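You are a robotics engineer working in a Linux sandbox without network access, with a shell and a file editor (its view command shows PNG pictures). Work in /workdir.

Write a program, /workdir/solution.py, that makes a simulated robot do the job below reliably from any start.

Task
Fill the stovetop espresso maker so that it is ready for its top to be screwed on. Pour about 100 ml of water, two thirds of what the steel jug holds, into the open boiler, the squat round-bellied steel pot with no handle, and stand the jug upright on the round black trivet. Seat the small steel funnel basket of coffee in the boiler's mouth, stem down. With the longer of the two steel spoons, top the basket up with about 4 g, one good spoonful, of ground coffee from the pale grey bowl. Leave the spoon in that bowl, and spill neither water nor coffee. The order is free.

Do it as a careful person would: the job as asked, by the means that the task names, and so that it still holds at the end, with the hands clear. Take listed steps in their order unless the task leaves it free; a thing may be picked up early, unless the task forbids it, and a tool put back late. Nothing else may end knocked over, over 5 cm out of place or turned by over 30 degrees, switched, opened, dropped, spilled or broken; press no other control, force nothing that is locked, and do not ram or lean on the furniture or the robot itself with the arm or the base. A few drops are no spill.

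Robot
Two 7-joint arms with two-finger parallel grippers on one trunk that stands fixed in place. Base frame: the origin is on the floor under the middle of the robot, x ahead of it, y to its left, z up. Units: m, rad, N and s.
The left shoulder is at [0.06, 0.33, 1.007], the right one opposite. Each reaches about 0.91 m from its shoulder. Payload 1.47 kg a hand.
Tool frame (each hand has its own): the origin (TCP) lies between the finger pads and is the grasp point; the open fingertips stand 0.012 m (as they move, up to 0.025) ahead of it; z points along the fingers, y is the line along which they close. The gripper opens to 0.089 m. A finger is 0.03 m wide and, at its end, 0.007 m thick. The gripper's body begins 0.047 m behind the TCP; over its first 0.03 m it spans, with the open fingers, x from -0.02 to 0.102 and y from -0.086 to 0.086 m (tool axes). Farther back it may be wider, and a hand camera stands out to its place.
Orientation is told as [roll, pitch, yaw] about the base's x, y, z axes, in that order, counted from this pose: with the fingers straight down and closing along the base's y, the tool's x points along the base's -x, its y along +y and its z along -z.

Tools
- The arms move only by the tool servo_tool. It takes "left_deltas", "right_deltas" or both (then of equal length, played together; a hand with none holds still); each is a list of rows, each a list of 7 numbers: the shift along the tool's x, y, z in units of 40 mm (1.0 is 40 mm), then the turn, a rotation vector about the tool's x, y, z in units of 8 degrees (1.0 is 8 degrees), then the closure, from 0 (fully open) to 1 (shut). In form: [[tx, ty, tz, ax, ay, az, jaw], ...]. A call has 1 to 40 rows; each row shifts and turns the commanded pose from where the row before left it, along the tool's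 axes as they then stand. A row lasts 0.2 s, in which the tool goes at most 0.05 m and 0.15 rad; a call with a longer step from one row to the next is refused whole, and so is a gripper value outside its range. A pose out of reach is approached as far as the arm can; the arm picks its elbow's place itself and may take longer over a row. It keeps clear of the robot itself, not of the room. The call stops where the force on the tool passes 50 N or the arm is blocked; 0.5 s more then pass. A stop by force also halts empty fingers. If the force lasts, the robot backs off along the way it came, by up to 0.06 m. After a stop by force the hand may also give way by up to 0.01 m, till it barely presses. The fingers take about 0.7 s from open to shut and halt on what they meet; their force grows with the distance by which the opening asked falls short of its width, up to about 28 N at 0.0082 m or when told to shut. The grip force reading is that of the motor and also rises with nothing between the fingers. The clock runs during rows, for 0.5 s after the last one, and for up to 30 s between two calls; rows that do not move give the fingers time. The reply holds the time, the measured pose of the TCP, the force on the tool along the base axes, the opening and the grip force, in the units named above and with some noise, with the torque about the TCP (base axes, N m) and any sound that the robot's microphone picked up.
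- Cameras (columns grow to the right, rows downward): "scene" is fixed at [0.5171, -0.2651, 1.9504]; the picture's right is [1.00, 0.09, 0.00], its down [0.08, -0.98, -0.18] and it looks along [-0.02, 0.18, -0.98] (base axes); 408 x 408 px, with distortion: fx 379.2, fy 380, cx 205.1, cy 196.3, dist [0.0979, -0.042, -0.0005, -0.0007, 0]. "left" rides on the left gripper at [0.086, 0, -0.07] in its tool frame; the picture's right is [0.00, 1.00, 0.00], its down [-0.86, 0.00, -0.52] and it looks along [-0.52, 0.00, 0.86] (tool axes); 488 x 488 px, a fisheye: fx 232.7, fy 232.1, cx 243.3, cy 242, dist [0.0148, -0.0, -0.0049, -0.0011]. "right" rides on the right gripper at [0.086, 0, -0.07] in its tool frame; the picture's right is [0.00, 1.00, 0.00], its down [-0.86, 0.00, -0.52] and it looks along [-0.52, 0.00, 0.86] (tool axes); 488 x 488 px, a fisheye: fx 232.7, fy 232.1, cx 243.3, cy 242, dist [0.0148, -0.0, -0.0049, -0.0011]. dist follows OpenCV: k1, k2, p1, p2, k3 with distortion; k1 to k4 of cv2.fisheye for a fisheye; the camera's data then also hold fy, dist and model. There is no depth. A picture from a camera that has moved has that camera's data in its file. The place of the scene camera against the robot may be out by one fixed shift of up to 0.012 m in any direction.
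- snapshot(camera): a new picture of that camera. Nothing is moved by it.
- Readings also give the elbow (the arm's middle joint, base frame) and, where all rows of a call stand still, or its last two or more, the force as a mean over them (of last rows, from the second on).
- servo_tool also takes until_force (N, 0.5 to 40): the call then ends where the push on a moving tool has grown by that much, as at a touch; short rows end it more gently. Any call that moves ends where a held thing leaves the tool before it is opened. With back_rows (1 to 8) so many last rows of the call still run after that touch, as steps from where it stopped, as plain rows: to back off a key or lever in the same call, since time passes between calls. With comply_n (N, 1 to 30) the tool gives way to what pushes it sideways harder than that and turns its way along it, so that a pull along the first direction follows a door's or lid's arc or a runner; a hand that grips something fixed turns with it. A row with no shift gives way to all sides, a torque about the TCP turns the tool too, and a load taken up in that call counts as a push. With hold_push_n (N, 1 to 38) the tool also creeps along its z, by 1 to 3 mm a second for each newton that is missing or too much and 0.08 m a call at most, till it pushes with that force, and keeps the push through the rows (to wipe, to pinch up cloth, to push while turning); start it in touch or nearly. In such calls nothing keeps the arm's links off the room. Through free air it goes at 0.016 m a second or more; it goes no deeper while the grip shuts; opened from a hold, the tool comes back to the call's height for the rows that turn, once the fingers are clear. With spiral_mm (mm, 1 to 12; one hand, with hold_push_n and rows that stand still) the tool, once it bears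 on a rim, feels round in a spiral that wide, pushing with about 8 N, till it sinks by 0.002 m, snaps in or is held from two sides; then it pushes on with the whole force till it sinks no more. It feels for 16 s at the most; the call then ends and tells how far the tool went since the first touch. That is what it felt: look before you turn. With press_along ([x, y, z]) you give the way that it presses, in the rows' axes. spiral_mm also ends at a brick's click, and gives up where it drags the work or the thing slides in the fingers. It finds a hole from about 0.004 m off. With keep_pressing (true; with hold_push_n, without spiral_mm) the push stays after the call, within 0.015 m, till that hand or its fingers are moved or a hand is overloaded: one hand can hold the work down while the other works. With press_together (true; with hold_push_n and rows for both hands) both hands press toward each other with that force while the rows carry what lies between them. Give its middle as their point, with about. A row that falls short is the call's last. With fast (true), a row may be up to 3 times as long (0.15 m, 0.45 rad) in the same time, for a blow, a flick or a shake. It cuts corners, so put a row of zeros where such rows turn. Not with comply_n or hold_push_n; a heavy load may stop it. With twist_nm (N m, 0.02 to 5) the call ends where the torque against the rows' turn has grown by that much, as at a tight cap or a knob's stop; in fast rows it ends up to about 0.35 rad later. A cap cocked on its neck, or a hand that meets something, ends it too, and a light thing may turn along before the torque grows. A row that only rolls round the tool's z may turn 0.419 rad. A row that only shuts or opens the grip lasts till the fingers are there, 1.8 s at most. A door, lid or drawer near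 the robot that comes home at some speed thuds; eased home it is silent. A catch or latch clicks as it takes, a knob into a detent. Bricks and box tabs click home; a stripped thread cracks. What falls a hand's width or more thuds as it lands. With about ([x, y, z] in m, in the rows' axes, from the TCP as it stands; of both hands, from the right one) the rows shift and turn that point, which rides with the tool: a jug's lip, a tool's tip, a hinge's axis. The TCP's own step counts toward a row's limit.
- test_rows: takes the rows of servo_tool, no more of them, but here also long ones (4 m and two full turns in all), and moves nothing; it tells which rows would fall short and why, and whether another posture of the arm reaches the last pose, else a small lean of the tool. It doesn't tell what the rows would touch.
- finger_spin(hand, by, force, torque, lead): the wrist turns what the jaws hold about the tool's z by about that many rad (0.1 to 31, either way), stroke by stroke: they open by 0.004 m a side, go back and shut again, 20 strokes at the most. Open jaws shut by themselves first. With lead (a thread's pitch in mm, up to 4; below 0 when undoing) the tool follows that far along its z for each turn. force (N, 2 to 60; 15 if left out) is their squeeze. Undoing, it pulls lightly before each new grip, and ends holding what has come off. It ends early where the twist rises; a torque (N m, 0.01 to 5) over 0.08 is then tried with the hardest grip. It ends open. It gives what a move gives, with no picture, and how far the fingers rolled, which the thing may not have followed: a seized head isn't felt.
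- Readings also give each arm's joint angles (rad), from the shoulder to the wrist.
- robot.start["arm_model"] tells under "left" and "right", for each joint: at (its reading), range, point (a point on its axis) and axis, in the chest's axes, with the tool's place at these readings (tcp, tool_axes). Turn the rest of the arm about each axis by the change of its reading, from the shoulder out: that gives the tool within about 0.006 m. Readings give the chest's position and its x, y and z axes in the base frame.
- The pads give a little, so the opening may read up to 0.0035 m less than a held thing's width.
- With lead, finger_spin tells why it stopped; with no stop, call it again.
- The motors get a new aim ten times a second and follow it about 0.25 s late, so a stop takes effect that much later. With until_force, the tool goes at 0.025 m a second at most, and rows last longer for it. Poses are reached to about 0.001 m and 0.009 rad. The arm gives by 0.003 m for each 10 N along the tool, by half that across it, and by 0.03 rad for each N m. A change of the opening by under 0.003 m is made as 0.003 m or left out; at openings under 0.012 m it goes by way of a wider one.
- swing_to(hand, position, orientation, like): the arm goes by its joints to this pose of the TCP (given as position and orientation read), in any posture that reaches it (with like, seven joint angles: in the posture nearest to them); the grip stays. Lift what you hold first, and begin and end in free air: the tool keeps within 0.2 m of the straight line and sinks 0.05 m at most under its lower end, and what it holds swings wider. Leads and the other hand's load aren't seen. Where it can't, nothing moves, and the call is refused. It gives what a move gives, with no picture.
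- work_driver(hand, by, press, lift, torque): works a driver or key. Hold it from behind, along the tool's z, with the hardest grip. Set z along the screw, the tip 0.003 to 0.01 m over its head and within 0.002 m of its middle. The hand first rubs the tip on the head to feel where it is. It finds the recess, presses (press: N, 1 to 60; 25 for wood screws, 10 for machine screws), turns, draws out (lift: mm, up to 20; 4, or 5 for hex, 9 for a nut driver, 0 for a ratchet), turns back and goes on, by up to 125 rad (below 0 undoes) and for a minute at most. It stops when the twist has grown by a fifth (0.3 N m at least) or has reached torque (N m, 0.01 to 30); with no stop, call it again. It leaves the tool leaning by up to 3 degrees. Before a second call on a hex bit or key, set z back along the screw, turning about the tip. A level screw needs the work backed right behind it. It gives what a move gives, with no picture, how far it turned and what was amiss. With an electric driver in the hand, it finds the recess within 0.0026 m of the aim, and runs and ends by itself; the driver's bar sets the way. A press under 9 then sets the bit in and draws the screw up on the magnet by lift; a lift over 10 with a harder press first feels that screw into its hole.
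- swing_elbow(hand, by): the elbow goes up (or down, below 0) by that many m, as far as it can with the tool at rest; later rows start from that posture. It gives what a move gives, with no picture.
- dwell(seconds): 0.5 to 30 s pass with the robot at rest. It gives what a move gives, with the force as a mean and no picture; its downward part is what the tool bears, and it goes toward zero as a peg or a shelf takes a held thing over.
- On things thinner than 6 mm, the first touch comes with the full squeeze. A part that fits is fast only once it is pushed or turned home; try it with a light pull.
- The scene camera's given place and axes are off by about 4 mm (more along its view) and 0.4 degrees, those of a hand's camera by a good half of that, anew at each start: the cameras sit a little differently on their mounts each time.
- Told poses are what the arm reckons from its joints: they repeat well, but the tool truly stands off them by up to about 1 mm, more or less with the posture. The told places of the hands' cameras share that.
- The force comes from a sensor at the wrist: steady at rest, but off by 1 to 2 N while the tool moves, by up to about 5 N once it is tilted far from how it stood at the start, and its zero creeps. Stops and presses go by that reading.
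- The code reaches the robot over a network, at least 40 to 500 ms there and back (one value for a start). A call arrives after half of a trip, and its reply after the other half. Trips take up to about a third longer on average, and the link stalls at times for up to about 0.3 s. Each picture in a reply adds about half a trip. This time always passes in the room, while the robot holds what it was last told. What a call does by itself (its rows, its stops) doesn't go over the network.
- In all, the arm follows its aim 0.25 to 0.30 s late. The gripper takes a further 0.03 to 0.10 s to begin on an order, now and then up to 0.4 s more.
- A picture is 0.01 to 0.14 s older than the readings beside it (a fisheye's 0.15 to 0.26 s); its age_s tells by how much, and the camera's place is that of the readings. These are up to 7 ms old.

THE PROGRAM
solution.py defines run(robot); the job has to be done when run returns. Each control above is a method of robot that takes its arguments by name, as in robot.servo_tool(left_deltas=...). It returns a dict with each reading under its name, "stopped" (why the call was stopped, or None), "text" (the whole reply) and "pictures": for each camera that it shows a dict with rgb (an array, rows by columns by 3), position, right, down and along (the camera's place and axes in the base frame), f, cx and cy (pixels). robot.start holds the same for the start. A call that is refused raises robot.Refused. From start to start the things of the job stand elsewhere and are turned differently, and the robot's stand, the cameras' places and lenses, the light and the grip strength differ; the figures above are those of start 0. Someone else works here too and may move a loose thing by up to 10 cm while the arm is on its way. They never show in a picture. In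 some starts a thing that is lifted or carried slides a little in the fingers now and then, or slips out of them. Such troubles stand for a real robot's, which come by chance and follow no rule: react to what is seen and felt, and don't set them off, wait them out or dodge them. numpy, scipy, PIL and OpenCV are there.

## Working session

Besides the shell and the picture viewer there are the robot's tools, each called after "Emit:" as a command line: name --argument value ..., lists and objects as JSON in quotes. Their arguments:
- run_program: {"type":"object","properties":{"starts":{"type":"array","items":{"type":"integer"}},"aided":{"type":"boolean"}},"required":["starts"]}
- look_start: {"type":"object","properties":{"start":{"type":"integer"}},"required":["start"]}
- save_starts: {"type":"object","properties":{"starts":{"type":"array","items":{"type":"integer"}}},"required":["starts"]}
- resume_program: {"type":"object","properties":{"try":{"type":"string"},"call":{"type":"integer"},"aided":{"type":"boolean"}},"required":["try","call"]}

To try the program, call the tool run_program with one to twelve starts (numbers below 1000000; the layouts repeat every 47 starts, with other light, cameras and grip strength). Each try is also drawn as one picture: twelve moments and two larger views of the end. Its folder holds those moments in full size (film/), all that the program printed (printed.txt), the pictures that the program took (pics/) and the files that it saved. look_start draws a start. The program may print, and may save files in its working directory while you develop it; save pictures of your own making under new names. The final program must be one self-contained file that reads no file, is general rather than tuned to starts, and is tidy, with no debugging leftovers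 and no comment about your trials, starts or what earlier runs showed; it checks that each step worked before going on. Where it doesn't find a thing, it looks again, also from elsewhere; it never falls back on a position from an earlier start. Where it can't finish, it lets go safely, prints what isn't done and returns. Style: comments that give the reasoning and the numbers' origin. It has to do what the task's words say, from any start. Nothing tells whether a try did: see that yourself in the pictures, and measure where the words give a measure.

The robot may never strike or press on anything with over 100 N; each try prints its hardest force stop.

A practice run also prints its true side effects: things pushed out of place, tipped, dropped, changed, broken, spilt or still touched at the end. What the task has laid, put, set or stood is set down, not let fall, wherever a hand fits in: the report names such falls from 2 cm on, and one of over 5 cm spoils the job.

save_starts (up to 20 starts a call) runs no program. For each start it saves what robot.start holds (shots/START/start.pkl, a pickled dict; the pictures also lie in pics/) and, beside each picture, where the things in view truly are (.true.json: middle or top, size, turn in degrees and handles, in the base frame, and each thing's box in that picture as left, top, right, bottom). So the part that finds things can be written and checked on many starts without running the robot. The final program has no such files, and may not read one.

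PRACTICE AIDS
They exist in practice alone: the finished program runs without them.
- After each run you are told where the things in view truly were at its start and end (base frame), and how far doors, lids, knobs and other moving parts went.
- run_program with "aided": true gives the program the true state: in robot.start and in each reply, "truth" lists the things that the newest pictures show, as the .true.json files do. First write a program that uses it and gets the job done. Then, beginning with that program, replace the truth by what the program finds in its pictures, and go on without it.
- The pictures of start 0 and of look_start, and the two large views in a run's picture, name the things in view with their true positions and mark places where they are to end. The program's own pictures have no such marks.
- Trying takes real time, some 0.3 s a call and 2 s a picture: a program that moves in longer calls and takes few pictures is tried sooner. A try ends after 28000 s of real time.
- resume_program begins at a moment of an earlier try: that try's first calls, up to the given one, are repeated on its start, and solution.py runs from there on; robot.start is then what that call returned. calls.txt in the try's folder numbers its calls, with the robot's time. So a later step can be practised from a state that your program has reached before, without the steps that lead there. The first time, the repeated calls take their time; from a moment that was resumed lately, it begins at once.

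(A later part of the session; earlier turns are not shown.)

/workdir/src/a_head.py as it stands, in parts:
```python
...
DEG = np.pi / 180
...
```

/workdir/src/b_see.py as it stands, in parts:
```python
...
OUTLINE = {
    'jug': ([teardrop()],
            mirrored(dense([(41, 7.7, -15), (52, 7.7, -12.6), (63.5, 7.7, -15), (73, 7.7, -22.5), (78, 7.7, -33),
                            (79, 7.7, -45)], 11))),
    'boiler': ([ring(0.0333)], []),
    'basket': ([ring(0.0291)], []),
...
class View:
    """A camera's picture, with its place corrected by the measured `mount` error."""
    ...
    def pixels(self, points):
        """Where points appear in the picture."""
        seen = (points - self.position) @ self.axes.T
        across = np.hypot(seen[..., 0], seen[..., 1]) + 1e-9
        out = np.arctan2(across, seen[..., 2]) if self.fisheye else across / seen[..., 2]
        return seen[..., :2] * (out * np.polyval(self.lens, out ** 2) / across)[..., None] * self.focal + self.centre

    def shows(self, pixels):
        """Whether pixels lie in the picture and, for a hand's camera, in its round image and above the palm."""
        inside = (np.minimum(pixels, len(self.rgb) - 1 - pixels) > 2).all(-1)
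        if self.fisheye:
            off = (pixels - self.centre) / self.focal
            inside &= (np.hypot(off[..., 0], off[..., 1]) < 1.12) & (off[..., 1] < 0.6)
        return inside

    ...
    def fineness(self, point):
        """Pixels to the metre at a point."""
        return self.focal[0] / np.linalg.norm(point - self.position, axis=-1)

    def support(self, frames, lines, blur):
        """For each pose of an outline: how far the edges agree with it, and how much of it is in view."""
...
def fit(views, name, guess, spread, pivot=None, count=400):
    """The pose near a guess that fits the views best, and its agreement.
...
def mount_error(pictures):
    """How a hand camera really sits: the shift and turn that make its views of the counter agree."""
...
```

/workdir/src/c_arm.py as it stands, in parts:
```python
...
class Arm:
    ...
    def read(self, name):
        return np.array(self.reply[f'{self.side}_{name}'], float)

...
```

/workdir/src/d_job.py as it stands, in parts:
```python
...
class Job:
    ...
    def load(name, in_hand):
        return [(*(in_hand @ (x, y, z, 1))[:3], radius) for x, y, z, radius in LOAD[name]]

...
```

```bash
cd /workdir; sed -n 330,700p src/d_job.py
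```

```text
                frame, score = max(fits, key=lambda pair: pair[1])
                if score > (SURE if self.known(name) else enough):
                    self.things[name] = frame
                    del guesses[name]
            if not guesses:
                self.lost = None
                return
        # What has been seen before may merely be hidden now; each step takes its own close look.
        if set(guesses) - set(self.things):
            raise Setback(f'the {" and the ".join(guesses)} cannot be found')

    def stayed(self, name, view, needed=True):
        """Find a thing again, which someone may have moved by 0.1.

        Tells whether it is still in its place, or None if it isn't seen.
        """
        old = self.things[name]
        new, score = self.find(name, [view], old, 0.13)
        distance, angle = apart(old, new) if score > 0 else (0, 0)
        elsewhere = distance > 0.025 or angle > 25 * DEG
        # To believe a single view that a thing is elsewhere takes more than a bare find.
        if score < SURE + 0.07 * elsewhere:
            if needed:
                self.lost = name
                raise Setback(f'the {name} is not to be seen where it was')
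            return None
        if self.lost == name:
            self.lost = None
        # The scene camera may be off by 0.02, so it only corrects a place that has clearly changed.
        if view.fisheye or elsewhere:
            self.things[name] = new
        return bool(apart(old, self.things[name])[0] < 0.012 and angle < 10 * DEG)

    def approach(self, arm, name, plans, jaw=0.0):
        """Bring an empty hand close to a thing, and return the rest of its route, aimed by a last look.

        `plans` gives the ways to a frame of the thing: the pose to swing to, the pose close by, the grip.
        """
        self.park(self.other(arm))
        missed = False
        for _ in range(5):
            self.rise(arm)
            planned, seen = self.things[name], False
            plan = arm.swing(f'take the {name}', plans(planned))
            for look, step in enumerate((blend(plan.route[0], plan.route[1], 0.5), plan.route[1], None)):
                last = step is None
                there = self.stayed(name, self.view(arm), needed=last and not (seen and name == 'spoon'))
                if there is False:
                    break
                # A spoon that only the last look misses has just been moved, or else the fingers hide it.
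                # A second approach tells which.
                if last and not there and not missed:
                    missed = True
                    break
                seen = seen or there
                if last:
                    return [self.things[name] @ np.linalg.solve(planned, step) for step in plan.route[1:]]
                arm.go([step], jaw=jaw if look else 0.0)
        raise Setback(f'the {name} does not stay in its place')

    # ---- holding

    def take(self, arm, name):
        """Shut the fingers on a thing."""
        arm.grip(1.0)
        self.holder, self.held, self.origin = arm, name, self.things.pop(name)
        self.in_hand = np.linalg.solve(arm.now, self.origin)
        self.carry([])

    def holds(self):
        least, most = HELD_GAP[self.held]
        return least < self.holder.gap < most

    def carry(self, route, **pace):
        if route:
            self.holder.go(route, **pace)
        if not self.holds():
            raise Setback(f'the {self.held} is not in the fingers (opening {self.holder.gap:.3f})')

    def inspect(self):
        """See how the held thing lies in the fingers now. Returns the view."""
        arm, view = self.holder, self.view(self.holder)
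        # The light spoon hardly slides: less than could be seen among the coffee's reflections.
        if self.held != 'spoon':
            frame, score = fit([view], self.held, arm.now @ self.in_hand, SLACK[self.held], arm.now, count=800)
            if score < SURE / 2:
                raise Setback(f'the {self.held} is not to be seen in the fingers')
            self.in_hand = np.linalg.solve(arm.now, frame)
        return view

    def deliver(self, purpose, path, step=0, sequel=None):
        """Carry what is held to a step of a path, and check the target from there. Returns the path's bearing."""
        arm, name = self.holder, self.held
        self.park(self.other(arm))
        for _ in range(3):
            self.inspect()
            plans = self.deliveries(arm, name, self.in_hand, path)
            if sequel:
                plans = with_sequel(
                    plans, lambda plan: self.deliveries(arm, name, self.in_hand, sequel, plan.angles[-1]))
            plan = arm.choose(purpose, plans)
            self.carry(plan.route[:1], speed=0.08, spin=0.3)
            self.carry(plan.route[1:5], speed=0.12, spin=0.45)
            self.carry(plan.route[5:5 + step], speed=0.08, spin=0.3)
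            view = self.inspect()
            # The jug hides the trivet from the hand's camera; the scene camera is right above it.
            if self.stayed(path.target, self.view() if path is STANDING else view):
                return plan.note
        raise Setback(f'the {path.target} does not stay in its place')

    def set_down(self, down):
        """Lower what is held till it stands. A stop by force can be a mere jolt, so press once to be sure."""
        arm = self.holder
        for _ in range(4):
            if not arm.feel(shifted(down, -0.01 * Z), 3):
                break
            touching = arm.lift_force()
            arm.go([shifted(arm.now, -0.0015 * Z)])
            if arm.lift_force() - touching > 1:
                return
        raise Setback(f'the {self.held} found nothing to stand on')

    def release(self, height, jaw=0.0):
        """Let go of a thing whose rim is then at `height`."""
        frame = self.holder.now @ self.in_hand
        self.holder.grip(jaw)
        self.things[self.held] = pose((*frame[:2, 3], height), turn(Z, bearing_of(frame[:, 0])))
        self.holder = self.held = None

    # ---- water

    def hook_plans(self, jugs):
        """Ways to take the jug from either side, for each of its frames, that lead on to the pour."""
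        options = []
        for jug in jugs:
            for side in (1, -1):
                # Leaning further, the wrist would come too near the counter.
                axes = hand(bearing_of(jug[:, 0]) + side * np.pi / 2, 82 * DEG)
                # The spout makes the body reach further on its side.
                grip = pose(jug[:3, 3] - 0.003 * jug[:3, 0] + (JUG_GRIP_HEIGHT - RIM['jug']) * Z, axes)
                before = shifted(grip, -0.07 * axes[:, 2])
                options.append(Option(0, [at_height(before, SAFE_HEIGHT), before, grip], jug))

        def pours(plan):
            in_hand = np.linalg.solve(plan.route[-1], plan.note)
            return self.deliveries(self.right, 'jug', in_hand, POURING, plan.angles[-1])

        return with_sequel(self.plans(self.right, options, swing=True, touching=['jug']), pours)

    def turn_jug(self):
        """Take the jug from above and turn it, just clear of the counter, so that its handle can be hooked."""
        arm, lift = self.right, 0.012 * Z

        def hooks(jug):
            return self.hook_plans([pose(jug[:3, 3], turn(Z, bearing * DEG)) for bearing in range(0, 360, 20)])

        def turns(angles, in_hand, goals):
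            now = shifted(arm.chain(angles[None])[0][0], lift)
            options = [Option(goal.cost, [now, *way]) for goal in goals
                       for way in ways(now, shifted(goal.note @ np.linalg.inv(in_hand), lift))]
            return self.plans(arm, options, start=angles, load=self.load('jug', in_hand)[-2:], touching=['jug'])

        def plans(jug):
            # The rim stays 0.005 under the palm.
            grips = [pose(jug[:3, 3] - 0.042 * Z, hand(bearing_of(jug[:, 0]) + facing)) for facing in (0, np.pi)]
            options = [Option(0, [self.overhead(arm, grip), shifted(grip, 0.085 * Z), grip]) for grip in grips]
            goals = hooks(jug)
            return with_sequel(self.plans(arm, options, swing=True, touching=['jug']),
                               lambda plan: turns(plan.angles[-1], np.linalg.solve(plan.route[-1], jug), goals))

        above, grip = self.approach(arm, 'jug', plans)
        arm.go([above], speed=0.05)
        if not arm.slide(grip):
            raise Setback('the fingers did not pass round the jug')
        jug = self.things['jug']
        plan = arm.choose('turn the jug', turns(arm.read('joint angles'), np.linalg.solve(arm.now, jug), hooks(jug)))
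        self.take(arm, 'jug')
        try:
            self.carry([shifted(plan.route[0], 0.004 * Z)], speed=0.04)
            self.carry([shifted(step, 0.004 * Z) for step in plan.route[1:]], speed=0.06)
        finally:
            self.set_down(shifted(arm.now, -lift))
            self.release(jug[2, 3])
            arm.go([shifted(arm.now, 0.07 * Z)], speed=0.08)

    def lift_jug(self):
        arm = self.right
        if self.held == 'jug':
            return
        self.park(self.left)
        self.rise(arm)
        # A cost over 1.3 means that a whole margin is used up; with the handle well placed it is about 0.6.
        if least_cost(self.hook_plans([self.things['jug']])) > 1.3:
            self.turn_jug()
        before, grip = self.approach(arm, 'jug', lambda jug: self.hook_plans([jug]))
        arm.go([before], speed=0.05)
        if not arm.slide(grip):
            arm.slide(before)
            raise Setback('the fingers did not pass round the jug')
        self.take(arm, 'jug')
        self.carry([shifted(arm.now, 0.02 * Z)], speed=0.05)

    def weigh(self, frame):
        """The upward force at a pose. Each move leaves the sensor off by some 0.1 N, so take several."""
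        forces = []
        for _ in range(6):
            self.carry([shifted(frame, 0.008 * Z), frame], speed=0.05)
            forces.append(self.holder.lift_force())
        return np.mean(forces)

    @property
    def poured(self):
        return self.fill - self.kept

    def tilt_jug(self, bearing, wanted):
        """Pour till the jug, as seen in the fingers, has stood at the tilt that lets out `wanted` ml in all."""
        if not self.stayed('boiler', self.inspect()):
            raise Setback('the boiler has been moved')
        along, up, start = POURING.steps[-2]
        tilt = np.interp(wanted - self.fill, -KEPT_ML, TILTS)

        def steps(*tilts):
            return self.poses(POURING._replace(steps=[(along, up, -tilt) for tilt in tilts]), bearing)

        self.carry(steps(-start), speed=0.08, spin=0.2)
        reached = -start
        try:
            for goal in (tilt - 3, tilt):
                self.carry(steps(*np.linspace(reached, max(goal, reached), 3)[1:]), spin=0.07)
                self.holder.lift_force(1.5)
                self.inspect()
                reached = tilt_of(self.holder.now @ self.in_hand) / DEG
                self.kept = min(self.kept, np.interp(reached, TILTS, KEPT_ML))
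            self.holder.lift_force(1.5)
        finally:
            self.carry(steps(-start), spin=0.3)
        self.carry(self.poses(POURING, bearing)[3:4], speed=0.08, spin=0.3)

    def pour(self):
        self.lift_jug()
        # Upright, the jug hides the boiler from the hand's camera.
        bearing = self.deliver('pour', POURING, step=2)
        if not self.poured:
            # Water cannot be taken back, so a first pour stops well short. Its weight checks how full the jug was.
            ready = self.poses(POURING, bearing)[3]
            before = self.weigh(ready)
            self.tilt_jug(bearing, 0.7 * WATER_ML)
            surplus = (self.weigh(pose(self.holder.now[:3, 3], ready[:3, :3])) - before) / NEWTON_PER_ML - self.poured
            self.fill += surplus - np.clip(surplus, -CREEP_ML, CREEP_ML)
        for _ in range(2):
            if self.poured < WATER_ML - 8:
                self.tilt_jug(bearing, WATER_ML)
        self.carry(self.poses(POURING, bearing)[2::-1], speed=0.08, spin=0.4)
        if self.poured < WATER_ML - 20:
            raise Setback(f'only {self.poured:.0f} ml are in the boiler')

    def unhook(self, height):
        """Let go of the standing jug and draw the finger out through the middle of its handle."""
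        arm = self.holder
        self.release(height)
        level = at_height(arm.now, min(arm.now[2, 3], height + JUG_GRIP_HEIGHT - RIM['jug'] + 0.008))
        if not (arm.slide(level) and arm.slide(shifted(level, -0.07 * level[:3, 2]))):
            raise Setback('the finger is caught in the handle')

    def jug_stands(self):
        """Whether the jug was last seen on the trivet, with all of its base well inside the edge."""
        middle = at_height(self.things['trivet'], RIM['trivet'] + JUG_HEIGHT)
        return self.known('jug') and apart(self.things['jug'], middle)[0] < 0.04

    def stand_jug(self):
        arm = self.right
        if self.jug_stands():
            return
        self.lift_jug()
        bearing = self.deliver('stand the jug', STANDING)
        self.carry(self.poses(STANDING, bearing)[1:3], speed=0.1, spin=0.3)
        self.inspect()
        near, down = self.poses(STANDING, bearing)[2:]
        self.carry([blend(near, down, 0.3)], speed=0.05, spin=0.3)
        self.set_down(down)
        self.unhook(RIM['trivet'] + JUG_HEIGHT)
        self.rise(arm)
        self.stayed('jug', self.view(arm))
        if not self.jug_stands():
            raise Setback('the jug is not in the middle of the trivet')

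    # ---- basket

    def basket_plans(self, arm, basket):
        """Ways to take the basket from any side that lead on to the boiler."""
        options = []
        for bearing in range(0, 360, 15):
            grip = pose(basket[:3, 3], turn(Z, bearing * DEG)) @ BASKET_GRIP
            before = shifted(grip, -0.06 * grip[:3, 2])
            options.append(Option(0, [at_height(before, SAFE_HEIGHT), before, grip]))
        in_hand = np.linalg.inv(BASKET_GRIP)
        return with_sequel(self.plans(arm, options, swing=True, touching=['basket']),
                           lambda plan: self.deliveries(arm, 'basket', in_hand, LODGING, plan.angles[-1]))

    def lift_basket(self):
        if self.held == 'basket':
            return
        self.park(self.right)
        self.park(self.left)
        arm = min((self.left, self.right), key=lambda arm: least_cost(self.basket_plans(arm, self.things['basket'])))
        before, grip = self.approach(arm, 'basket', lambda basket: self.basket_plans(arm, basket))
        arm.go([before, grip], speed=0.04)
        # It stands on its stem and tips easily, so the fingers close in small steps.
        for jaw in (0.2, 0.26, 0.3, 0.34, 0.38):
            arm.grip(jaw)
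        self.things['basket'] = grip @ np.linalg.inv(BASKET_GRIP)
        self.take(arm, 'basket')

    def lodge_basket(self):
        """Lower the basket into the boiler's mouth till the fingers are on the rim, and let it sink off them."""
        self.lift_basket()
        arm = self.holder
        bearing = self.deliver('bring the basket', LODGING)
        self.carry(self.poses(LODGING, bearing)[1:2], speed=0.08)
        self.inspect()
        over, near = self.poses(LODGING, bearing)[1:]
        self.carry([over, near], speed=0.04)
        if not arm.feel(shifted(near, -0.028 * Z), 2):
            self.carry([over], speed=0.04)
            raise Setback('the boiler is not under the basket')
        arm.grip(0.28)
        self.release(SEATED_RIM, 0.1)
        del self.things['basket']
        self.lodged = True
        arm.go([shifted(arm.now, 0.005 * Z), shifted(arm.now, 0.02 * Z - 0.05 * arm.now[:3, 2])], speed=0.05)

    def cocked(self, bearing, tilt):
        """The frame of a basket that has caught in the boiler's mouth, with its flange on the rim at a bearing."""
        middle = at_height(self.things['boiler'], SEATED_RIM)[:3, 3]
        # Its cup leans on the rim there, which brings it off the middle.
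        off = np.sin(tilt) * (FLANGE_RADIUS * Z + 0.013 * heading(bearing))
        return pose(middle + off, turn(Z, bearing) @ turn(Y, tilt))

    def see_basket(self):
        """How the basket lies in the boiler. One view of a ring leaves its tilt in doubt, so there are two."""
        middle = self.things['boiler'][:3, 3]
        options = [Option(0, [pose(middle + along * heading(bearing) + up * Z, hand(bearing, 25 * DEG))
                              for along, up in ((-0.03, 0.14), (-0.14, 0.07))])
                   for bearing in np.arange(0, 360, 30) * DEG]
        arm, plan = self.either_arm('look at the basket', lambda arm: self.plans(arm, options, swing=True))
        views = [self.view(arm)]
        arm.go(plan.route[1:])
        views.append(self.view(arm))
        fits = []
        for tilt in (0, 12, 22):
            frames = np.array([self.cocked(bearing * DEG, tilt * DEG) for bearing in range(0, 360, 15)])
            guess = frames[agreement(views, 'basket', frames, 0.003).argmax()]
            fits.append(fit(views, 'basket', guess, (0.003, 0.003, 0.002, 3 * DEG, 3 * DEG, 0)))
        frame, score = max(fits, key=lambda pair: pair[1])
        if score < SURE or not has_its_colours(views, 'basket', frame):
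            raise Setback('the basket is not to be seen in the boiler')
        return frame

    def straighten(self, basket):
        """Take a cocked basket from above, stand it upright with its stem in the boiler, and lower it home."""
        low, tilt = bearing_of(basket[:, 2]), tilt_of(basket)
        basket = pose(basket[:3, 3], turn(Z, low) @ turn(Y, tilt))
        seat = pose((*(basket[:3, 3] - 0.013 * np.sin(tilt) * heading(low))[:2], SEATED_RIM), turn(Z, low))
        # Raised by 0.036, the cup is over the rim and can swing upright.
        steps = [basket, at_height(basket, SEATED_RIM + 0.036), shifted(seat, 0.036 * Z), seat]
        options = []
        # The fingers close along the axis of the tilt. Best, the hand leans as the basket does.
        for lean in tilt - np.array([0, 12, 24, 36]) * DEG:
            # They stay 0.002 over the rim, of which they cover 0.01 to either side.
            depth = min(0.009, basket[2, 3] - RIM['boiler'] - 0.002 - 0.01 * abs(np.sin(lean)))
            for facing in (0, np.pi):
```

```bash
cd /workdir; sed -n 700,1001p src/d_job.py; cat /tmp/bash_jobs.1000/941e69adaa39/stderr | tail
```

```text
            for facing in (0, np.pi):
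                grip = pose((0, 0, 0), turn(Y, lean - tilt)) @ pose((FLANGE_TIPS - depth) * Z, hand(facing))
                route = [shifted(basket @ grip, 0.04 * Z)] + [step @ grip for step in steps]
                options.append(Option(tilt - lean, route))
        arm, plan = self.either_arm('straighten the basket', lambda arm: self.plans(
            arm, [option._replace(route=[self.overhead(arm, option.route[0]), *option.route]) for option in options],
            swing=True, touching=['boiler']))
        above, grip, raised, upright, home = plan.route[1:]
        arm.go([above], speed=0.1)
        arm.go([grip], speed=0.04)
        for jaw in (0.18, 0.22, 0.26, 1.0):
            arm.grip(jaw)
        try:
            # Any wider, and the fingers would have the boiler's neck.
            if HELD_GAP['basket'][0] < arm.gap < HELD_GAP['basket'][1]:
                arm.go([blend(grip, raised, 0.6), upright], speed=0.03, spin=0.3)
                arm.go([blend(upright, home, 0.1)])
                arm.feel(home, 2)
        finally:
            arm.grip(0.12)

    def seat_basket(self):
        if not self.lodged:
            self.lodge_basket()
        for _ in range(4):
            basket = self.see_basket()
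            if tilt_of(basket) < 4 * DEG and basket[2, 3] < SEATED_RIM + 0.004:
                self.things['boiler'] = pose((*basket[:2, 3], SEATED_RIM))
                return
            self.straighten(basket)
        raise Setback('the basket does not lie flat in the boiler')

    # ---- coffee

    @staticmethod
    def spoon_grip(facing, lean):
        """The hand's pose in the frame of a spoon that lies flat."""
        axes = hand(facing * DEG, lean * DEG)
        # The fingertips' lowest corner goes down to the hob beside the neck.
        corner = np.array([-0.015 * np.clip(lean / 15, -1, 1), 0, 0.025])
        back = SPOON_GRIP_BACK + 0.01 * (facing != 0 or lean < 20)
        return pose((-back, 0, HOB - RIM['spoon']) - axes @ corner, axes)

    def spoon_plans(self, arm, spoons, grips):
        """Ways down to the spoon, for each of its frames and each (cost, grip). Their notes number both."""
        options = []
        for i, spoon in enumerate(spoons):
            for j, (cost, grip) in enumerate(grips):
                # On its face, the spoon has its neck on the hob and is taken further back.
                down = at_height(spoon, RIM['spoon']) @ shifted(grip, -0.018 * X * upturned(spoon))
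                route = [self.overhead(arm, down), self.overhead(arm, down, down[2, 3] + 0.04), down]
                options.append(Option(cost, route, (i, j)))
        return self.plans(arm, options, swing=True, gap=(1 - SPOON_JAW) * OPEN_GAP, touching=['spoon'])

    def lift_spoon(self, arm, grips, skew=0):
        """Pinch the spoon's neck. With the hand set askew by some degrees, the pads turn the spoon into line."""
        wide = SPOON_JAW - abs(skew) / 175
        above, down = self.approach(
            arm, 'spoon', lambda spoon: self.spoon_plans(arm, [skewed(spoon, skew)], grips), wide)
        arm.go([above, shifted(down, 0.018 * Z)], speed=0.08)
        arm.feel(shifted(down, -0.006 * Z), 3)
        arm.go([shifted(arm.now, 0.0007 * Z)])
        # A first pinch centres the spoon, which may roll as it is pushed; let go, it lies flat again.
        for jaw in (*np.arange(wide, 0.8, 0.06)[1:], 0.89, 0.84):
            arm.grip(jaw)
        self.things['spoon'] = skewed(self.things['spoon'], skew)
        self.take(arm, 'spoon')
        self.carry([self.overhead(arm, arm.now, arm.now[2, 3] + 0.03)], speed=0.08)

    def scooping_grips(self):
        """The grips with which the left arm can scoop from the bowl and go on to the basket, each with its cost."""
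        arm, grips = self.left, []
        for lean in (25, 35, 45, 55, 62):
            grip = self.spoon_grip(0, lean)
            in_hand = np.linalg.inv(grip)
            strokes = [self.poses(SCOOPING, arm.away(self.things['bowl'][:3, 3]) + bearing * DEG, in_hand)
                       for bearing in range(-60, 61, 30)]
            options = [Option(abs(lean - 35) / 100, [self.overhead(arm, stroke[0]), *stroke]) for stroke in strokes]
            plans = with_sequel(self.plans(arm, options, swing=True, gap=0.007, touching=['bowl', 'spoon']),
                                lambda plan: self.deliveries(arm, 'spoon', in_hand, TIPPING, plan.angles[-1]), 3)
            if plans:
                grips.append((least_cost(plans), grip))
        return grips

    def free_places(self, height):
        """Frames in which the spoon would lie clear of everything else."""
        places = []
        for x in (0.52, 0.60, 0.68):
            for y in (-0.14, -0.04, 0.06, 0.2, 0.34):
                for bearing in self.left.away(np.array([x, y])) + np.array([-50, 0, 50, 115, 180, -115]) * DEG:
                    place = pose((x, y, height) + SPOON_GRIP_BACK * heading(bearing), turn(Z, bearing))
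                    if np.min(self.distances(np.array(self.load('spoon', place)), ['spoon'])) > 0.035:
                        places.append(place)
        return places

    def move_spoon(self, wanted):
        """Lay the spoon where one of the wanted grips can take it, or at least nearer to the left arm."""
        places = self.free_places(self.things['spoon'][2, 3])
        worth = [3 + 10 * np.linalg.norm(place[:2, 3] - self.left.shoulder[:2]) for place in places]
        for plan in self.spoon_plans(self.left, places, wanted):
            worth[plan.note[0]] = min(worth[plan.note[0]], plan.cost)
        grips = [(abs(lean) / 100, self.spoon_grip(facing, lean))
                 for facing in (0, 180) for lean in (-20, 0, 20, 35, 50, 62)]
        skews, choices = (0, -18, 18, -35, 35), []
        for arm in (self.left, self.right):
            picks = self.spoon_plans(arm, [skewed(self.things['spoon'], skew) for skew in skews], grips)
            # The best way for each grip; a skew makes it less sure.
            best = {}
            for pick in ranked(pick._replace(cost=pick.cost + abs(skews[pick.note[0]]) / 20) for pick in picks):
                best.setdefault(pick.note[1], pick)
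            for index, pick in list(best.items())[:3]:
                grip, skew = (pick.cost, grips[index][1]), skews[pick.note[0]]
                for put in self.spoon_plans(arm, places, [grip]):
                    spot = put.note[0]
                    choices.append(put._replace(cost=put.cost + worth[spot], note=(arm, places[spot], grip, skew)))
        if not choices:
            raise Setback('neither arm has a way to move the spoon')
        arm, place, grip, skew = ranked(choices)[0].note
        self.lift_spoon(arm, [grip], skew)
        self.rise(arm)
        plan = arm.swing('lay the spoon down', self.spoon_plans(arm, [place], [grip]))
        self.carry(plan.route[1:2])
        self.carry([shifted(plan.route[2], 0.015 * Z)], speed=0.08)
        arm.feel(shifted(plan.route[2], -0.006 * Z), 2)
        self.release(place[2, 3], SPOON_JAW)
        arm.go(plan.route[1:2], speed=0.08)

    def roll_spoon_over(self):
        """Stand an upturned spoon's head on its edge, two thirds of the way over, and let it sink on to its back.

        The hand cannot go all the way round with it, as it would end under the hob.
        """
        arm, options = self.holder, []
        self.rise(arm)
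        for place in self.free_places(HOB + 0.025):
            for dip, roll in ((35, 120), (35, -120), (45, 120), (45, -120)):
                down = place @ pose((0, 0, 0), turn(Y, dip * DEG) @ turn(X, roll * DEG)) @ np.linalg.inv(self.in_hand)
                away = shifted(down, -0.09 * heading(bearing_of(down[:, 2])))
                options.append(Option(dip / 100, [self.overhead(arm, down), shifted(down, 0.03 * Z), down, away]))
        plan = arm.swing('turn the spoon over', self.plans(arm, options, swing=True, gap=0.03))
        self.carry(plan.route[1:2], speed=0.1)
        self.carry(plan.route[2:3], speed=0.04)
        self.lost = self.held
        self.release(RIM['spoon'], 0.66)
        arm.go(plan.route[3:], speed=0.04)
        self.survey()

    def see_roll(self):
        """How far the spoon is rolled about its neck. The pads and the counter have set the rest of its pose."""
        spoon = self.holder.now @ self.in_hand
        frame, score = fit([self.view(self.holder)], 'spoon', spoon, SLACK['spoon'], spoon @ NECK, count=800)
        # Pinched anywhere but at its neck, it would not agree this well.
        if score < 0.9 * SURE:
            raise Setback('the spoon is not to be seen in the fingers')
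        roll = Rotation.from_matrix(np.linalg.solve(spoon @ NECK, frame @ NECK)[:3, :3]).as_rotvec()[0]
        self.in_hand = self.in_hand @ NECK @ pose((0, 0, 0), turn(X, roll)) @ np.linalg.inv(NECK)
        return roll

    def take_spoon(self):
        """Get the spoon into the left hand, hollow side up and in a grip that can scoop."""
        for count in range(8):
            if self.held and self.fit_to_scoop:
                return
            if self.held:
                self.put_back()
            self.park(self.right)
            self.rise(self.left)
            spoon = self.things['spoon']
            # The nearer the hand lies along the handle, the less it swings as it rolls the spoon.
            wanted = [(0, self.spoon_grip(0, 62))] if upturned(spoon) else self.scooping_grips()
            self.fit_to_scoop = False
            if not self.spoon_plans(self.left, [spoon], wanted):
                self.park(self.left)
                self.move_spoon(wanted)
            elif upturned(spoon):
                self.lift_spoon(self.left, wanted)
                self.roll_spoon_over()
            else:
                self.lift_spoon(self.left, wanted)
                # From some 14 degrees on, the squeeze slowly rolls it further; put back level, it may pinch better.
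                self.fit_to_scoop = abs(self.see_roll()) < (10 + 2 * count) * DEG or not self.ways_back()
        raise Setback('the spoon cannot be brought within reach')

    def heaped(self):
        """Whether there is coffee on the spoon."""
        return coffee_share(self.view(self.holder), self.holder.now @ self.in_hand @ pose(0.013 * X)) > HEAPED

    def scoop(self):
        stroke = self.poses(SCOOPING, self.deliver('scoop', SCOOPING, sequel=TIPPING))
        self.carry(stroke[1:2], speed=0.1)
        self.carry(stroke[2:], speed=0.03, spin=0.25)
        if not self.heaped():
            raise Setback('the spoon came up empty')

    def tip_in(self):
        path = self.poses(TIPPING, self.deliver('empty the spoon', TIPPING))
        self.carry(path[1:3], speed=0.06)
        self.tipped = True
        self.carry(path[3:], speed=0.03, spin=0.2)
        self.carry([path[1], path[0]], speed=0.08)
        if self.heaped():
            raise Setback('the coffee has stayed on the spoon')

    def top_up(self):
        self.take_spoon()
        if not self.heaped() and not self.tipped:
            self.scoop()
        self.tip_in()

    def leave_spoon(self):
        arm = self.left
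        self.take_spoon()
        self.carry(self.poses(LEAVING, self.deliver('leave the spoon', LEAVING))[1:], speed=0.04)
        laid = arm.now @ self.in_hand
        self.release(RIM['spoon'], 0.8)
        del self.things['spoon']
        arm.go([self.overhead(arm, arm.now, arm.now[2, 3] + 0.05)], speed=0.05)
        arm.grip(0.0)
        view = self.view(arm)
        # Had the spoon tipped out, there would be bare coffee where the back of its head was laid.
        if not self.stayed('bowl', view) or coffee_share(view, laid @ pose(-0.01 * X)) > 0.7:
            self.lost = 'spoon'
            raise Setback('the spoon is not to be seen in the bowl')

    # ---- setbacks

    def ways_back(self):
        """Plans to bring what is held close over the place where it stood. Their note is the hand's pose there."""
        arm, name = self.holder, self.held
        down, up = self.origin @ np.linalg.inv(self.in_hand), self.overhead(arm, arm.now)
        options = [Option(0, [up, *way, shifted(down, 0.025 * Z)], down) for way in ways(up, self.overhead(arm, down))]
        return self.plans(arm, options, gap=arm.gap, load=self.load(name, self.in_hand), touching=[name])

    def put_back(self):
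        arm, name = self.holder, self.held
        plan = arm.choose(f'put the {name} back', self.ways_back())
        self.carry(plan.route, speed=0.1, spin=0.4)
        self.set_down(plan.note)
        self.release(self.origin[2, 3], 0.8 * (name == 'spoon'))
        # Round the spoon the fingers stand on the counter, perhaps aslant; they open little and leave along themselves.
        if name == 'spoon':
            arm.go([arm.now @ pose(-0.04 * Z)], speed=0.05)
        self.withdraw(arm)

    def withdraw(self, arm):
        """Take an empty hand up. A finger that may be in the jug's handle is first drawn out along itself."""
        if 'jug' in self.things and apart(arm.now, shifted(self.things['jug'], -0.04 * Z))[0] < 0.05:
            arm.slide(shifted(arm.now, -0.07 * arm.now[:3, 2]))
        self.rise(arm)

    def recover(self, regrip):
        """Get back to a known state: empty hands open and up, and all things found anew."""
        if self.held and not self.holds():
            self.lost = self.held
            self.release(self.origin[2, 3])
        if self.held and regrip:
            self.put_back()
        for arm in (self.left, self.right):
            if arm is not self.holder:
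                self.withdraw(arm)
        self.survey()

    def attempt(self, step):
        """Do a step, with up to four more tries; the later ones with a new grip. Tells whether it worked."""
        for count in range(5):
            self.variety = 0.2 * count
            try:
                if count:
                    self.recover(regrip=count > 2)
                step()
                return True
            except (Setback, self.robot.Refused) as setback:
                print(f'Setback: {setback}.')
        return False

    def finish(self):
        """Leave both hands empty and clear."""
        if self.held and self.holds():
            self.put_back()
        elif self.held:
            self.release(self.origin[2, 3])
        for arm in (self.left, self.right):
            self.withdraw(arm)
            self.park(arm)


def run(robot):
    job = Job(robot)
    # The water has to go in before the basket, and a basket is best filled where it cannot tip.
    steps = [('find the things', job.survey),
             ('pour the water', job.pour),
             ('stand the jug on the trivet', job.stand_jug),
             ('seat the basket', job.seat_basket),
             ('top up the coffee', job.top_up),
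             ('leave the spoon in the bowl', job.leave_spoon)]
    while steps and job.attempt(steps[0][1]):
        del steps[0]
    job.attempt(job.finish)
    if steps:
        print(f'Not done: {"; ".join(task for task, _ in steps)}.')
    else:
        print(f'The espresso maker is ready for its top, with about {job.poured:.0f} ml of water in it.')
```

```bash
cd /workdir; cat > tmp/fa.py <<'E'
import pickle,numpy as np
np.set_printoptions(precision=2,suppress=True,linewidth=200)
R=pickle.load(open('tmp/fs0.pkl','rb'))+pickle.load(open('tmp/fs1.pkl','rb'))
print(len(R))
T=[];F=[]
for d,t,res in R:
    for r in res:
        rows=np.array(r['rows']); w=rows[:,0]
        head=(w*rows[:,1]).sum()/max((w*rows[:,2]).sum(),1e-9); hand=(w*rows[:,3]).sum()/max((w*rows[:,4]).sum(),1e-9)
        rec=(r['score'],head,hand,w.max(),len(w),r['xy'][0],r['xy'][1],r['name']=='spoon',r['miss'])
        (T if r['miss']<0.02 else F).append((rec,d))
print('true');
for rec,d in sorted(T,key=lambda x:x[0][0]):
    if rec[7]: print(np.array(rec),d[5:])
print('false')
for rec,d in sorted(F,key=lambda x:-x[0][0])[:30]: print(np.array(rec),d[5:])
E
python tmp/fa.py; pgrep -af fs.py
```

```text
43
true
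[  0.29   0.25   0.33 623.5    5.     0.5    0.39   1.     0.  ] 067_start102
[  0.33   0.28   0.38 695.07   4.     0.5    0.38   1.     0.  ] 067_start102
[  0.38   0.31   0.43 678.4    5.     0.45  -0.05   1.     0.  ] 069_start107
[  0.38   0.36   0.4  702.     4.     0.5    0.39   1.     0.  ] 067_start102
[  0.4    0.36   0.44 672.09   5.     0.45  -0.04   1.     0.  ] 069_start107
[  0.46   0.41   0.51 483.22   3.     0.9   -0.12   1.     0.  ] 067_start104
[  0.47   0.38   0.54 506.87   3.     0.84  -0.01   1.     0.  ] 069_start108
[  0.47   0.45   0.49 610.76   5.     0.67  -0.04   1.     0.  ] 066_start3
[  0.47   0.48   0.46 566.27   3.     0.78  -0.15   1.     0.  ] 069_start116
[  0.47   0.41   0.54 632.43   5.     0.65   0.08   1.     0.  ] 069_start117
[  0.48   0.38   0.62 600.4    5.     0.71   0.06   1.     0.  ] 067_start102
[  0.48   0.46   0.5  595.86   3.     0.73  -0.11   1.     0.  ] 069_start109
[  0.48   0.45   0.5  622.8    5.     0.68  -0.09   1.     0.  ] 066_start3
[  0.48   0.44   0.53 617.2    5.     0.67  -0.08   1.     0.  ] 066_start12
[  0.48   0.42   0.55 542.07   3.     0.8    0.04   1.     0.  ] 067_start98
[  0.49   0.43   0.55 626.94   5.     0.64  -0.07   1.     0.  ] 069_start107
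[  0.49   0.43   0.55 623.53   5.     0.68  -0.08   1.     0.  ] 067_start106
[  0.49   0.46   0.52 592.11   5.     0.67   0.     1.     0.  ] 069_start110
[  0.49   0.42   0.56 537.65   3.     0.8    0.04   1.     0.  ] 066_start4
[  0.49   0.43   0.55 636.32   4.     0.65  -0.18   1.     0.  ] 069_start120
[  0.49   0.43   0.55 472.6    2.     0.91  -0.09   1.     0.  ] 067_start94
[  0.49   0.44   0.54 600.34   5.     0.69  -0.04   1.     0.  ] 067_start100
[  0.49   0.47   0.52 605.89   5.     0.67  -0.04   1.     0.  ] 067_start97
[  0.49   0.45   0.53 586.42   3.     0.74  -0.09   1.     0.  ] 069_start111
[  0.49   0.43   0.56 561.33   3.     0.78  -0.19   1.     0.  ] 069_start115
[  0.5    0.44   0.56 586.49   5.     0.69   0.01   1.     0.  ] 067_start101
[  0.5    0.47   0.52 566.75   5.     0.73   0.01   1.     0.  ] 067_start96
[  0.5    0.45   0.55 636.34   5.     0.64  -0.07   1.     0.  ] 066_start13
[  0.5    0.48   0.52 611.65   5.     0.67  -0.04   1.     0.  ] 066_start3
[  0.5    0.45   0.54 599.33   5.     0.69  -0.04   1.     0.  ] 066_start6
[  0.5    0.49   0.52 610.73   5.     0.67  -0.04   1.     0.  ] 066_start3
[  0.51   0.47   0.54 587.09   4.     0.74  -0.07   1.     0.  ] 067_start95
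[  0.51   0.45   0.56 471.99   3.     0.91  -0.09   1.     0.  ] 066_start0
[  0.51   0.45   0.57 624.81   5.     0.65  -0.04   1.     0.  ] 067_start103
[  0.51   0.45   0.58 587.68   5.     0.7    0.01   1.     0.  ] 066_start7
[  0.51   0.46   0.57 532.21   3.     0.82  -0.14   1.     0.  ] 067_start99
[  0.52   0.47   0.56 536.43   3.     0.82  -0.14   1.     0.  ] 066_start5
[  0.52   0.48   0.55 582.56   4.     0.73  -0.07   1.     0.  ] 066_start1
[  0.52   0.48   0.56 568.58   3.     0.76  -0.06   1.     0.  ] 069_start114
[  0.52   0.49   0.55 574.78   5.     0.73   0.01   1.     0.  ] 066_start2
[  0.52   0.5    0.55 541.29   3.     0.81  -0.07   1.     0.  ] 069_start118
[  0.52   0.51   0.54 587.31   3.     0.74  -0.08   1.     0.  ] 067_start100
[  0.54   0.51   0.58 619.24   4.     0.68  -0.18   1.     0.  ] 071_start113
false
[  0.42   0.2    0.65 385.16   2.     0.88   0.5    1.     0.62] 069_start107
[  0.42   0.23   0.65 393.59   3.     0.86   0.5    1.     0.69] 069_start115
[  0.42   0.19   0.64 375.32   2.     0.92   0.5    1.     0.54] 067_start101
[  0.41   0.19   0.64 375.18   2.     0.92   0.5    1.     0.73] 069_start120
[  0.41   0.21   0.64 396.49   3.     0.87   0.5    1.     0.57] 067_start100
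[  0.41   0.21   0.64 395.79   3.     0.87   0.5    1.     0.6 ] 067_start100
[  0.4    0.17   0.63 360.37   2.     0.96   0.5    1.     0.73] 071_start113
[  0.34   0.26   0.43 709.57   4.     0.57  -0.31   1.     0.35] 066_start2
[  0.33   0.23   0.45 707.43   4.     0.56  -0.33   1.     0.34] 069_start114
[  0.33   0.24   0.45 687.42   4.     0.6   -0.31   1.     0.32] 069_start118
[  0.32   0.28   0.36 575.59   4.     0.65   0.24   0.     0.21] 067_start102
[  0.32   0.27   0.37 572.9    4.     0.74   0.1    0.     0.15] 066_start3
[  0.32   0.26   0.41 668.84   4.     0.61  -0.31   1.     0.27] 067_start99
[  0.32   0.26   0.38 688.42   5.     0.61  -0.21   1.     0.22] 069_start110
[  0.32   0.27   0.37 526.13   3.     0.71  -0.35   1.     0.3 ] 069_start118
[  0.32   0.28   0.35 545.28   3.     0.69  -0.33   1.     0.34] 066_start2
[  0.31   0.25   0.37 468.09   2.     0.91  -0.01   1.     0.23] 066_start3
[  0.31   0.27   0.34 524.92   4.     0.65   0.02   0.     0.39] 067_start102
[  0.31   0.27   0.36 554.51   3.     0.68  -0.32   1.     0.28] 069_start114
[  0.31   0.28   0.35 549.34   3.     0.69  -0.33   1.     0.34] 067_start96
[  0.31   0.3    0.32 450.05   2.     0.91  -0.     0.     0.17] 067_start99
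[  0.31   0.28   0.35 514.67   4.     0.92   0.04   0.     0.54] 067_start102
[  0.31   0.28   0.34 446.31   2.     0.94   0.02   1.     0.2 ] 067_start99
[  0.31   0.23   0.39 523.59   3.     0.69  -0.35   0.     0.31] 067_start97
[  0.31   0.24   0.4  678.98   4.     0.61  -0.3    1.     0.27] 066_start5
[  0.31   0.25   0.37 466.91   2.     0.91  -0.01   1.     0.23] 066_start3
[  0.31   0.26   0.36 614.01   5.     0.61   0.07   0.     0.16] 066_start12
[  0.31   0.31   0.31 580.     4.     0.73  -0.1    0.     0.05] 066_start3
[  0.31   0.25   0.37 476.6    2.     0.9   -0.06   1.     0.15] 069_start116
[  0.31   0.3    0.32 479.17   3.     0.87  -0.01   0.     0.14] 066_start2
```

```bash
cd /workdir; pkill -f tmp/fs.py; cat dev/build.sh; ls dev; cat dev/hook.py 2>/dev/null | head -120
```

```text
#!/bin/bash
# usage: build.sh [extra dev files...]   ("final" builds without the hook)
cd /workdir
if [ "$1" = final ]; then cat src/a_head.py src/b_see.py src/c_arm.py src/d_job.py > solution.py
else cat src/a_head.py src/b_see.py src/c_arm.py src/d_job.py dev/hook.py "$@" > solution.py; fi
python -m py_compile solution.py
b_see_v10.py
b_see_v6.py
b_see_v7.py
base.py
brief.sh
build.sh
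c_arm_v6.py
cal.py
cam.py
d_job_v1.py
d_job_v10.py
d_job_v2.py
d_job_v3.py
d_job_v4.py
d_job_v5.py
d_job_v6.py
d_job_v7.py
d_job_v8.py
d_job_v9.py
data.py
e1.py
e10.py
e2.py
e3.py
e4.py
e5.py
e6.py
e7.py
e8.py
e9.py
f1.py
fake.py
fakehook.py
hook.py
k1.py
kin.py
lib.py
mk19.py
model.py
model.sh
mont.py
p1.py
p2.py
pre.py
r1.py
r10.py
r11.py
r12.py
r13.py
r14.py
r15.py
r16.py
r17.py
r18.py
r19.py
r2.py
r20.py
r21.py
r22.py
r3.py
r4.py
r5.py
r6.py
r7.py
r8.py
r9.py
rel.py
spoon.py
sum.sh
tab.py
v1.py
v2.py
v3.py
v4.py

# ================= development hook (not part of the final program)
import pickle as _pk, time as _tm, traceback as _tb
np.set_printoptions(precision=4, suppress=True, linewidth=170)
_NAMES = {'jug': 'steel milk jug', 'boiler': 'moka pot', 'basket': 'coffee funnel basket', 'bowl': 'cereal bowl', 'trivet': 'trivet', 'spoon': 'spoon'}
_TRUTH, _LOG, _T, _OUT = {}, [], [0.0], []
_print = print
def _say(*a):
    _OUT.append(' '.join(str(x) for x in a))
    if globals().get('_LOUD'): _print(*a)
print = _say
def _true(name):
    t = _TRUTH.get(_NAMES[name])
    if t is None: return None
    c = np.array(t.get('top', t.get('centre')), float); yaw = t['yaw'] * DEG
    if name == 'jug': return pose((*(c - 0.0185 * heading(yaw))[:2], c[2] + 0.055), turn(Z, yaw))
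    if name == 'spoon': return pose((*(c + 0.065 * heading(yaw))[:2], RIM[name]), turn(Z, yaw))
    return pose((*c[:2], RIM[name]))
class _Spy:
    def __init__(s, robot):
        s.r = robot; s.start = robot.start; s.Refused = robot.Refused; s.last = robot.start; s.n = 0; s.note(robot.start)
        _LOG.append(dict(tag='start', start={k: v for k, v in robot.start.items()}))
    def note(s, r):
        for t in r.get('truth') or []: _TRUTH[t['name']] = t
    def __getattr__(s, name):
        def call(**kw):
            if _T[0] > globals().get('_LIMIT', 1100): raise RuntimeError('dev time limit')
            try: r = getattr(s.r, name)(**kw)
            except s.Refused as e: s.n += 1; print(f'   [{s.n}] refused {name}:', str(e)[:150]); raise
            s.note(r); s.n += 1
            if name == 'test_rows':
                if 'every row is in reach' not in r: print(f'   [{s.n}] test_rows:', r['text'][:260].replace('\n', ' '))
                return r
            if name == 'snapshot':
                st = [f.name for f in _tb.extract_stack() if f.name not in ('call', 'g', 'view', 'run', '<module>', '_run', '_run_code', '_run_module_code', '_look', '_inspect', 'attempt')][-3:]
                _LOG.append(dict(tag='/'.join(st), n=s.n, cam=kw['camera'], pic=r['pictures'][kw['camera']], truth=dict(_TRUTH), fresh=[t['name'] for t in r.get('truth') or []],
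                                 reply={k: v for k, v in s.last.items() if k not in ('pictures', 'truth', 'text')}))
            else:
                s.last = r; _T[0] = r['time']
                if r['stopped'] and 'as much as was asked' not in r['stopped']: print(f'   [{s.n} t={r["time"]}] stopped:', r['stopped'][:110])
            return r
        return call
def _trace(cls, names):
    for n in names:
        def wrapf(f, n=n):
            def g(self, *a, **k):
                t = _tm.time(); r = f(self, *a, **k)
                _say(f'[{getattr(self.robot, "n", 0)} t={_T[0]:.0f}] {n} ({_tm.time() - t:.0f}s real)'); return r
            return g
        if hasattr(cls, n): setattr(cls, n, wrapf(getattr(cls, n)))
if not globals().get("_QUIET"): _trace(Job, ['survey', 'turn_jug', 'move_spoon', 'roll_spoon_over', 'lift_jug', 'pour', 'stand_jug', 'lodge_basket', 'straighten', 'seat_basket', 'lift_spoon', 'scoop', 'tip_in', 'leave_spoon', 'recover'])
_find, _insp = Job.find, Job.inspect
def _tfind(self, name, views, guess, reach):
    R = _find(self, name, views, guess, reach); F = R[0]; T = _true(name); s = ''
    if F is not None and T is not None:
        s = 'err %.1f,%.1f' % tuple((F - T)[:2, 3] * 1000) + (' %.1fd' % (wrap(bearing_of(F[:, 0]) - bearing_of(T[:, 0])) / DEG) if name in HEADED else '')
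    if F is not None and reach < 0.2: s += ' moved %.1f' % (apart(F, guess)[0] * 1000)
    _LOG[-1].setdefault('found', {})[name] = (guess, F)
    _OUT.append(f'  find {self.robot.n} {_LOG[-1]["tag"]} {name} {"NONE" if F is None else s} ({R[1]:.2f})'); return R
def _inspect(self, **k):
    old = self.in_hand; _LOG[-1]['dummy'] = 0
    try: return _insp(self, **k)
    finally:
        _LOG[-1]['in_hand'] = (self.held, old, self.in_hand); t = _TRUTH.get(_NAMES[self.held]); F = self.holder.now @ self.in_hand; s = ''
        if t and 'centre' in t:
            c = F @ {'jug': (0.0185, 0, -0.055, 1), 'basket': (0, 0, -0.031, 1), 'spoon': (-0.065, 0, -0.005, 1)}[self.held]
            s = f'err {((c[:3] - t["centre"]) @ self.holder.now[:3, :3] * 1000).round(1)} tilt {np.arccos(min(F[2, 2], 1)) / DEG:.1f}/{t["tilt"]}'
        d = apart(old, self.in_hand)
        _OUT.append(f'  inspect {self.robot.n} {_LOG[-1]["tag"]} {self.held} ({_LAST['score']:.2f}) change {d[0] * 1000:.1f}mm {d[1] / DEG:.1f}d gap {self.holder.gap} {s}')
Job.find, Job.inspect = _tfind, _inspect
_LAST = {'score': 0, 'share': 0}
_fit, _isc = fit, is_coffee
def fit(*a, **k):
    r = _fit(*a, **k); _LAST['score'] = r[1]; return r
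def is_coffee(c):
    r = _isc(c); _LAST['share'] = r.mean(); return r
def _after(name, text):
    f = getattr(Job, name)
    def g(self, *a, **k):
        r = f(self, *a, **k); _OUT.append(text(self, r, a)); return r
    setattr(Job, name, g)
_after('weigh', lambda j, r, a: f'   weigh {r:.2f} kept {j.kept:.0f}')
_after('pour', lambda j, r, a: f'kept {j.kept:.0f} weighed {j.fill:.0f} poured {j.poured:.0f}')
_after('see_basket', lambda j, r, a: f'basket {_LAST["score"]:.2f} {tilt_of(r) / DEG:.1f} {r[:3, 3]}')
_after('heaped', lambda j, r, a: f'heap {_LAST["share"]:.2f}')
_after('see_roll', lambda j, r, a: f'roll {r / DEG:.0f} {_LAST["score"]:.2f}')
_after('leave_spoon', lambda j, r, a: f'left {_LAST["share"]:.2f}')
_after('lift_spoon', lambda j, r, a: f'   pinch {a[0].side} skew {a[2:]} gap {a[0].gap}')
_choose = Arm.choose
def _tchoose(self, purpose, plans):
    r = _choose(self, purpose, plans); k = [p is r for p in plans].index(True)
    if purpose not in ('park', 'look round'): _OUT.append(f'   plan {purpose}: cost {r.cost:.2f} ' + f'q {r.angles[0].round(1)} -> {r.angles[-1].round(1)}' + (f' REJECTED {k}' if k else ''))
    return r
Arm.choose = _tchoose
_run = run
def run(robot):
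    spy = _Spy(robot)
    try: _run(spy)
    except Exception: _OUT.append(_tb.format_exc()); _print(_tb.format_exc().strip().split('\n')[-1][:150])
    finally:
        if getattr(robot, 'fake', False) is not True: _pk.dump(_LOG, open('log.pkl', 'wb')); open('out.txt', 'w').write('\n'.join(_OUT))
```

```bash
cd /workdir; cat > tmp/rimshare.py <<'E'
# ratio of rim-only to whole agreement for every logged find of a headed thing
import pickle,glob,sys,json,numpy as np
exec(''.join(open(f'src/{f}.py').read() for f in('a_head','b_see')))
def agree(views,lines,frames,blur):
    total=weight=0
    for view in views:
        s,sh=view.support(frames,lines,blur); w=view.fineness(frames[0,:3,3]); total,weight=total+w*s,weight+w*sh
    return total/np.maximum(weight,0.6*max(v.fineness(frames[0,:3,3]) for v in views))
k=int(sys.argv[1]); R=[]
for d in sorted(glob.glob('runs/06[679]_*')+glob.glob('runs/07[12]_*'))[k::2]:
    try: L=pickle.load(open(d+'/log.pkl','rb'))
    except Exception: continue
    st=L[0]['start']; T=[e for e in L if e['tag'].endswith('tour')]
    M={c:mount_error([st['pictures'][c]]+[e['pic'] for e in T if e['cam']==c][:3]) for c in('left','right')}
    cur=[]
    for e in L[1:]:
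        tour=e['tag'].endswith('tour')
        v=View(e['pic'],M.get(e['cam']))
        cur=cur+[v] if tour else []
        for name,(guess,F) in e.get('found',{}).items():
            if name in('jug','spoon') and F is not None:
                vs=cur if tour else [v]
                vs=sorted((w for w in vs if w.shows(w.pixels(F[:3,3]))),key=lambda w:-w.fineness(F[:3,3]))[:5]
                if not vs: continue
                shape='upturned spoon' if name=='spoon' and F[2,3]<0.92 else name
                f,s=fit(vs,shape,F,(0.0005,0.0005,0,8*DEG*('spoon' in name),0,0.5*DEG),count=40)
                R.append((d,e['n'],e['tag'],shape,tour,s,agree(vs,OUTLINE[shape][0],f[None],0.001)[0]))
        if 'found' in e: cur=[]
pickle.dump(R,open(f'tmp/rs{k}.pkl','wb'))
E
(timeout 560 python -W ignore tmp/rimshare.py 0 & timeout 560 python -W ignore tmp/rimshare.py 1; wait); cat > tmp/rsa.py <<'E'
import pickle,numpy as np
R=pickle.load(open('tmp/rs0.pkl','rb'))+pickle.load(open('tmp/rs1.pkl','rb'))
for shape in('jug','spoon','upturned spoon'):
  for tour in(True,False):
    A=[r for r in R if r[3]==shape and r[4]==tour and r[5]>0.3]
    if not A: continue
    q=np.array([r[6]/r[5] for r in A]); print(shape,tour,len(A),np.percentile(q,[0,2,10,50,100]).round(2))
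    for r in sorted(A,key=lambda r:r[6])[:5]: print('   ',r[0][5:],r[1],r[2],round(r[5],2),round(r[6],2))
E
python tmp/rsa.py
```

```text
jug True 75 [1.01 1.05 1.07 1.15 1.27]
    067_start100 226 recover/survey/tour 0.33 0.35
    069_start107 285 recover/survey/tour 0.34 0.36
    069_start107 246 recover/survey/tour 0.35 0.37
    072_start132 218 recover/survey/tour 0.35 0.37
    071_start130 273 recover/survey/tour 0.38 0.38
jug False 298 [0.94 0.97 1.05 1.13 1.33]
    072_start144 29 pour/lift_jug/approach 0.41 0.39
    071_start125 126 _run_module_as_main/stand_jug 0.39 0.4
    071_start112 49 pour/lift_jug/approach 0.43 0.42
    067_start97 29 pour/lift_jug/approach 0.45 0.43
    069_start118 49 pour/lift_jug/approach 0.45 0.43
spoon True 61 [0.77 0.81 0.85 0.9  1.1 ]
    071_start130 22 _run_module_as_main/survey/tour 0.46 0.36
    069_start108 22 _run_module_as_main/survey/tour 0.47 0.38
    067_start102 22 _run_module_as_main/survey/tour 0.48 0.38
    071_start127 22 _run_module_as_main/survey/tour 0.45 0.38
    072_start149 22 _run_module_as_main/survey/tour 0.48 0.39
spoon False 329 [0.44 0.57 0.79 0.9  1.35]
    066_start3 81 move_spoon/lift_spoon/approach 0.32 0.14
    069_start117 169 move_spoon/lift_spoon/approach 0.31 0.15
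    069_start115 185 move_spoon/lift_spoon/approach 0.39 0.21
    071_start121 208 move_spoon/lift_spoon/approach 0.45 0.22
    069_start115 187 move_spoon/lift_spoon/approach 0.41 0.22
upturned spoon True 5 [0.84 0.84 0.84 0.85 0.99]
    066_start3 47 recover/survey/tour 0.32 0.27
    067_start102 276 recover/survey/tour 0.31 0.28
    066_start3 188 recover/survey/tour 0.31 0.31
    072_start145 196 recover/survey/tour 0.37 0.31
    067_start100 226 recover/survey/tour 0.38 0.32
```

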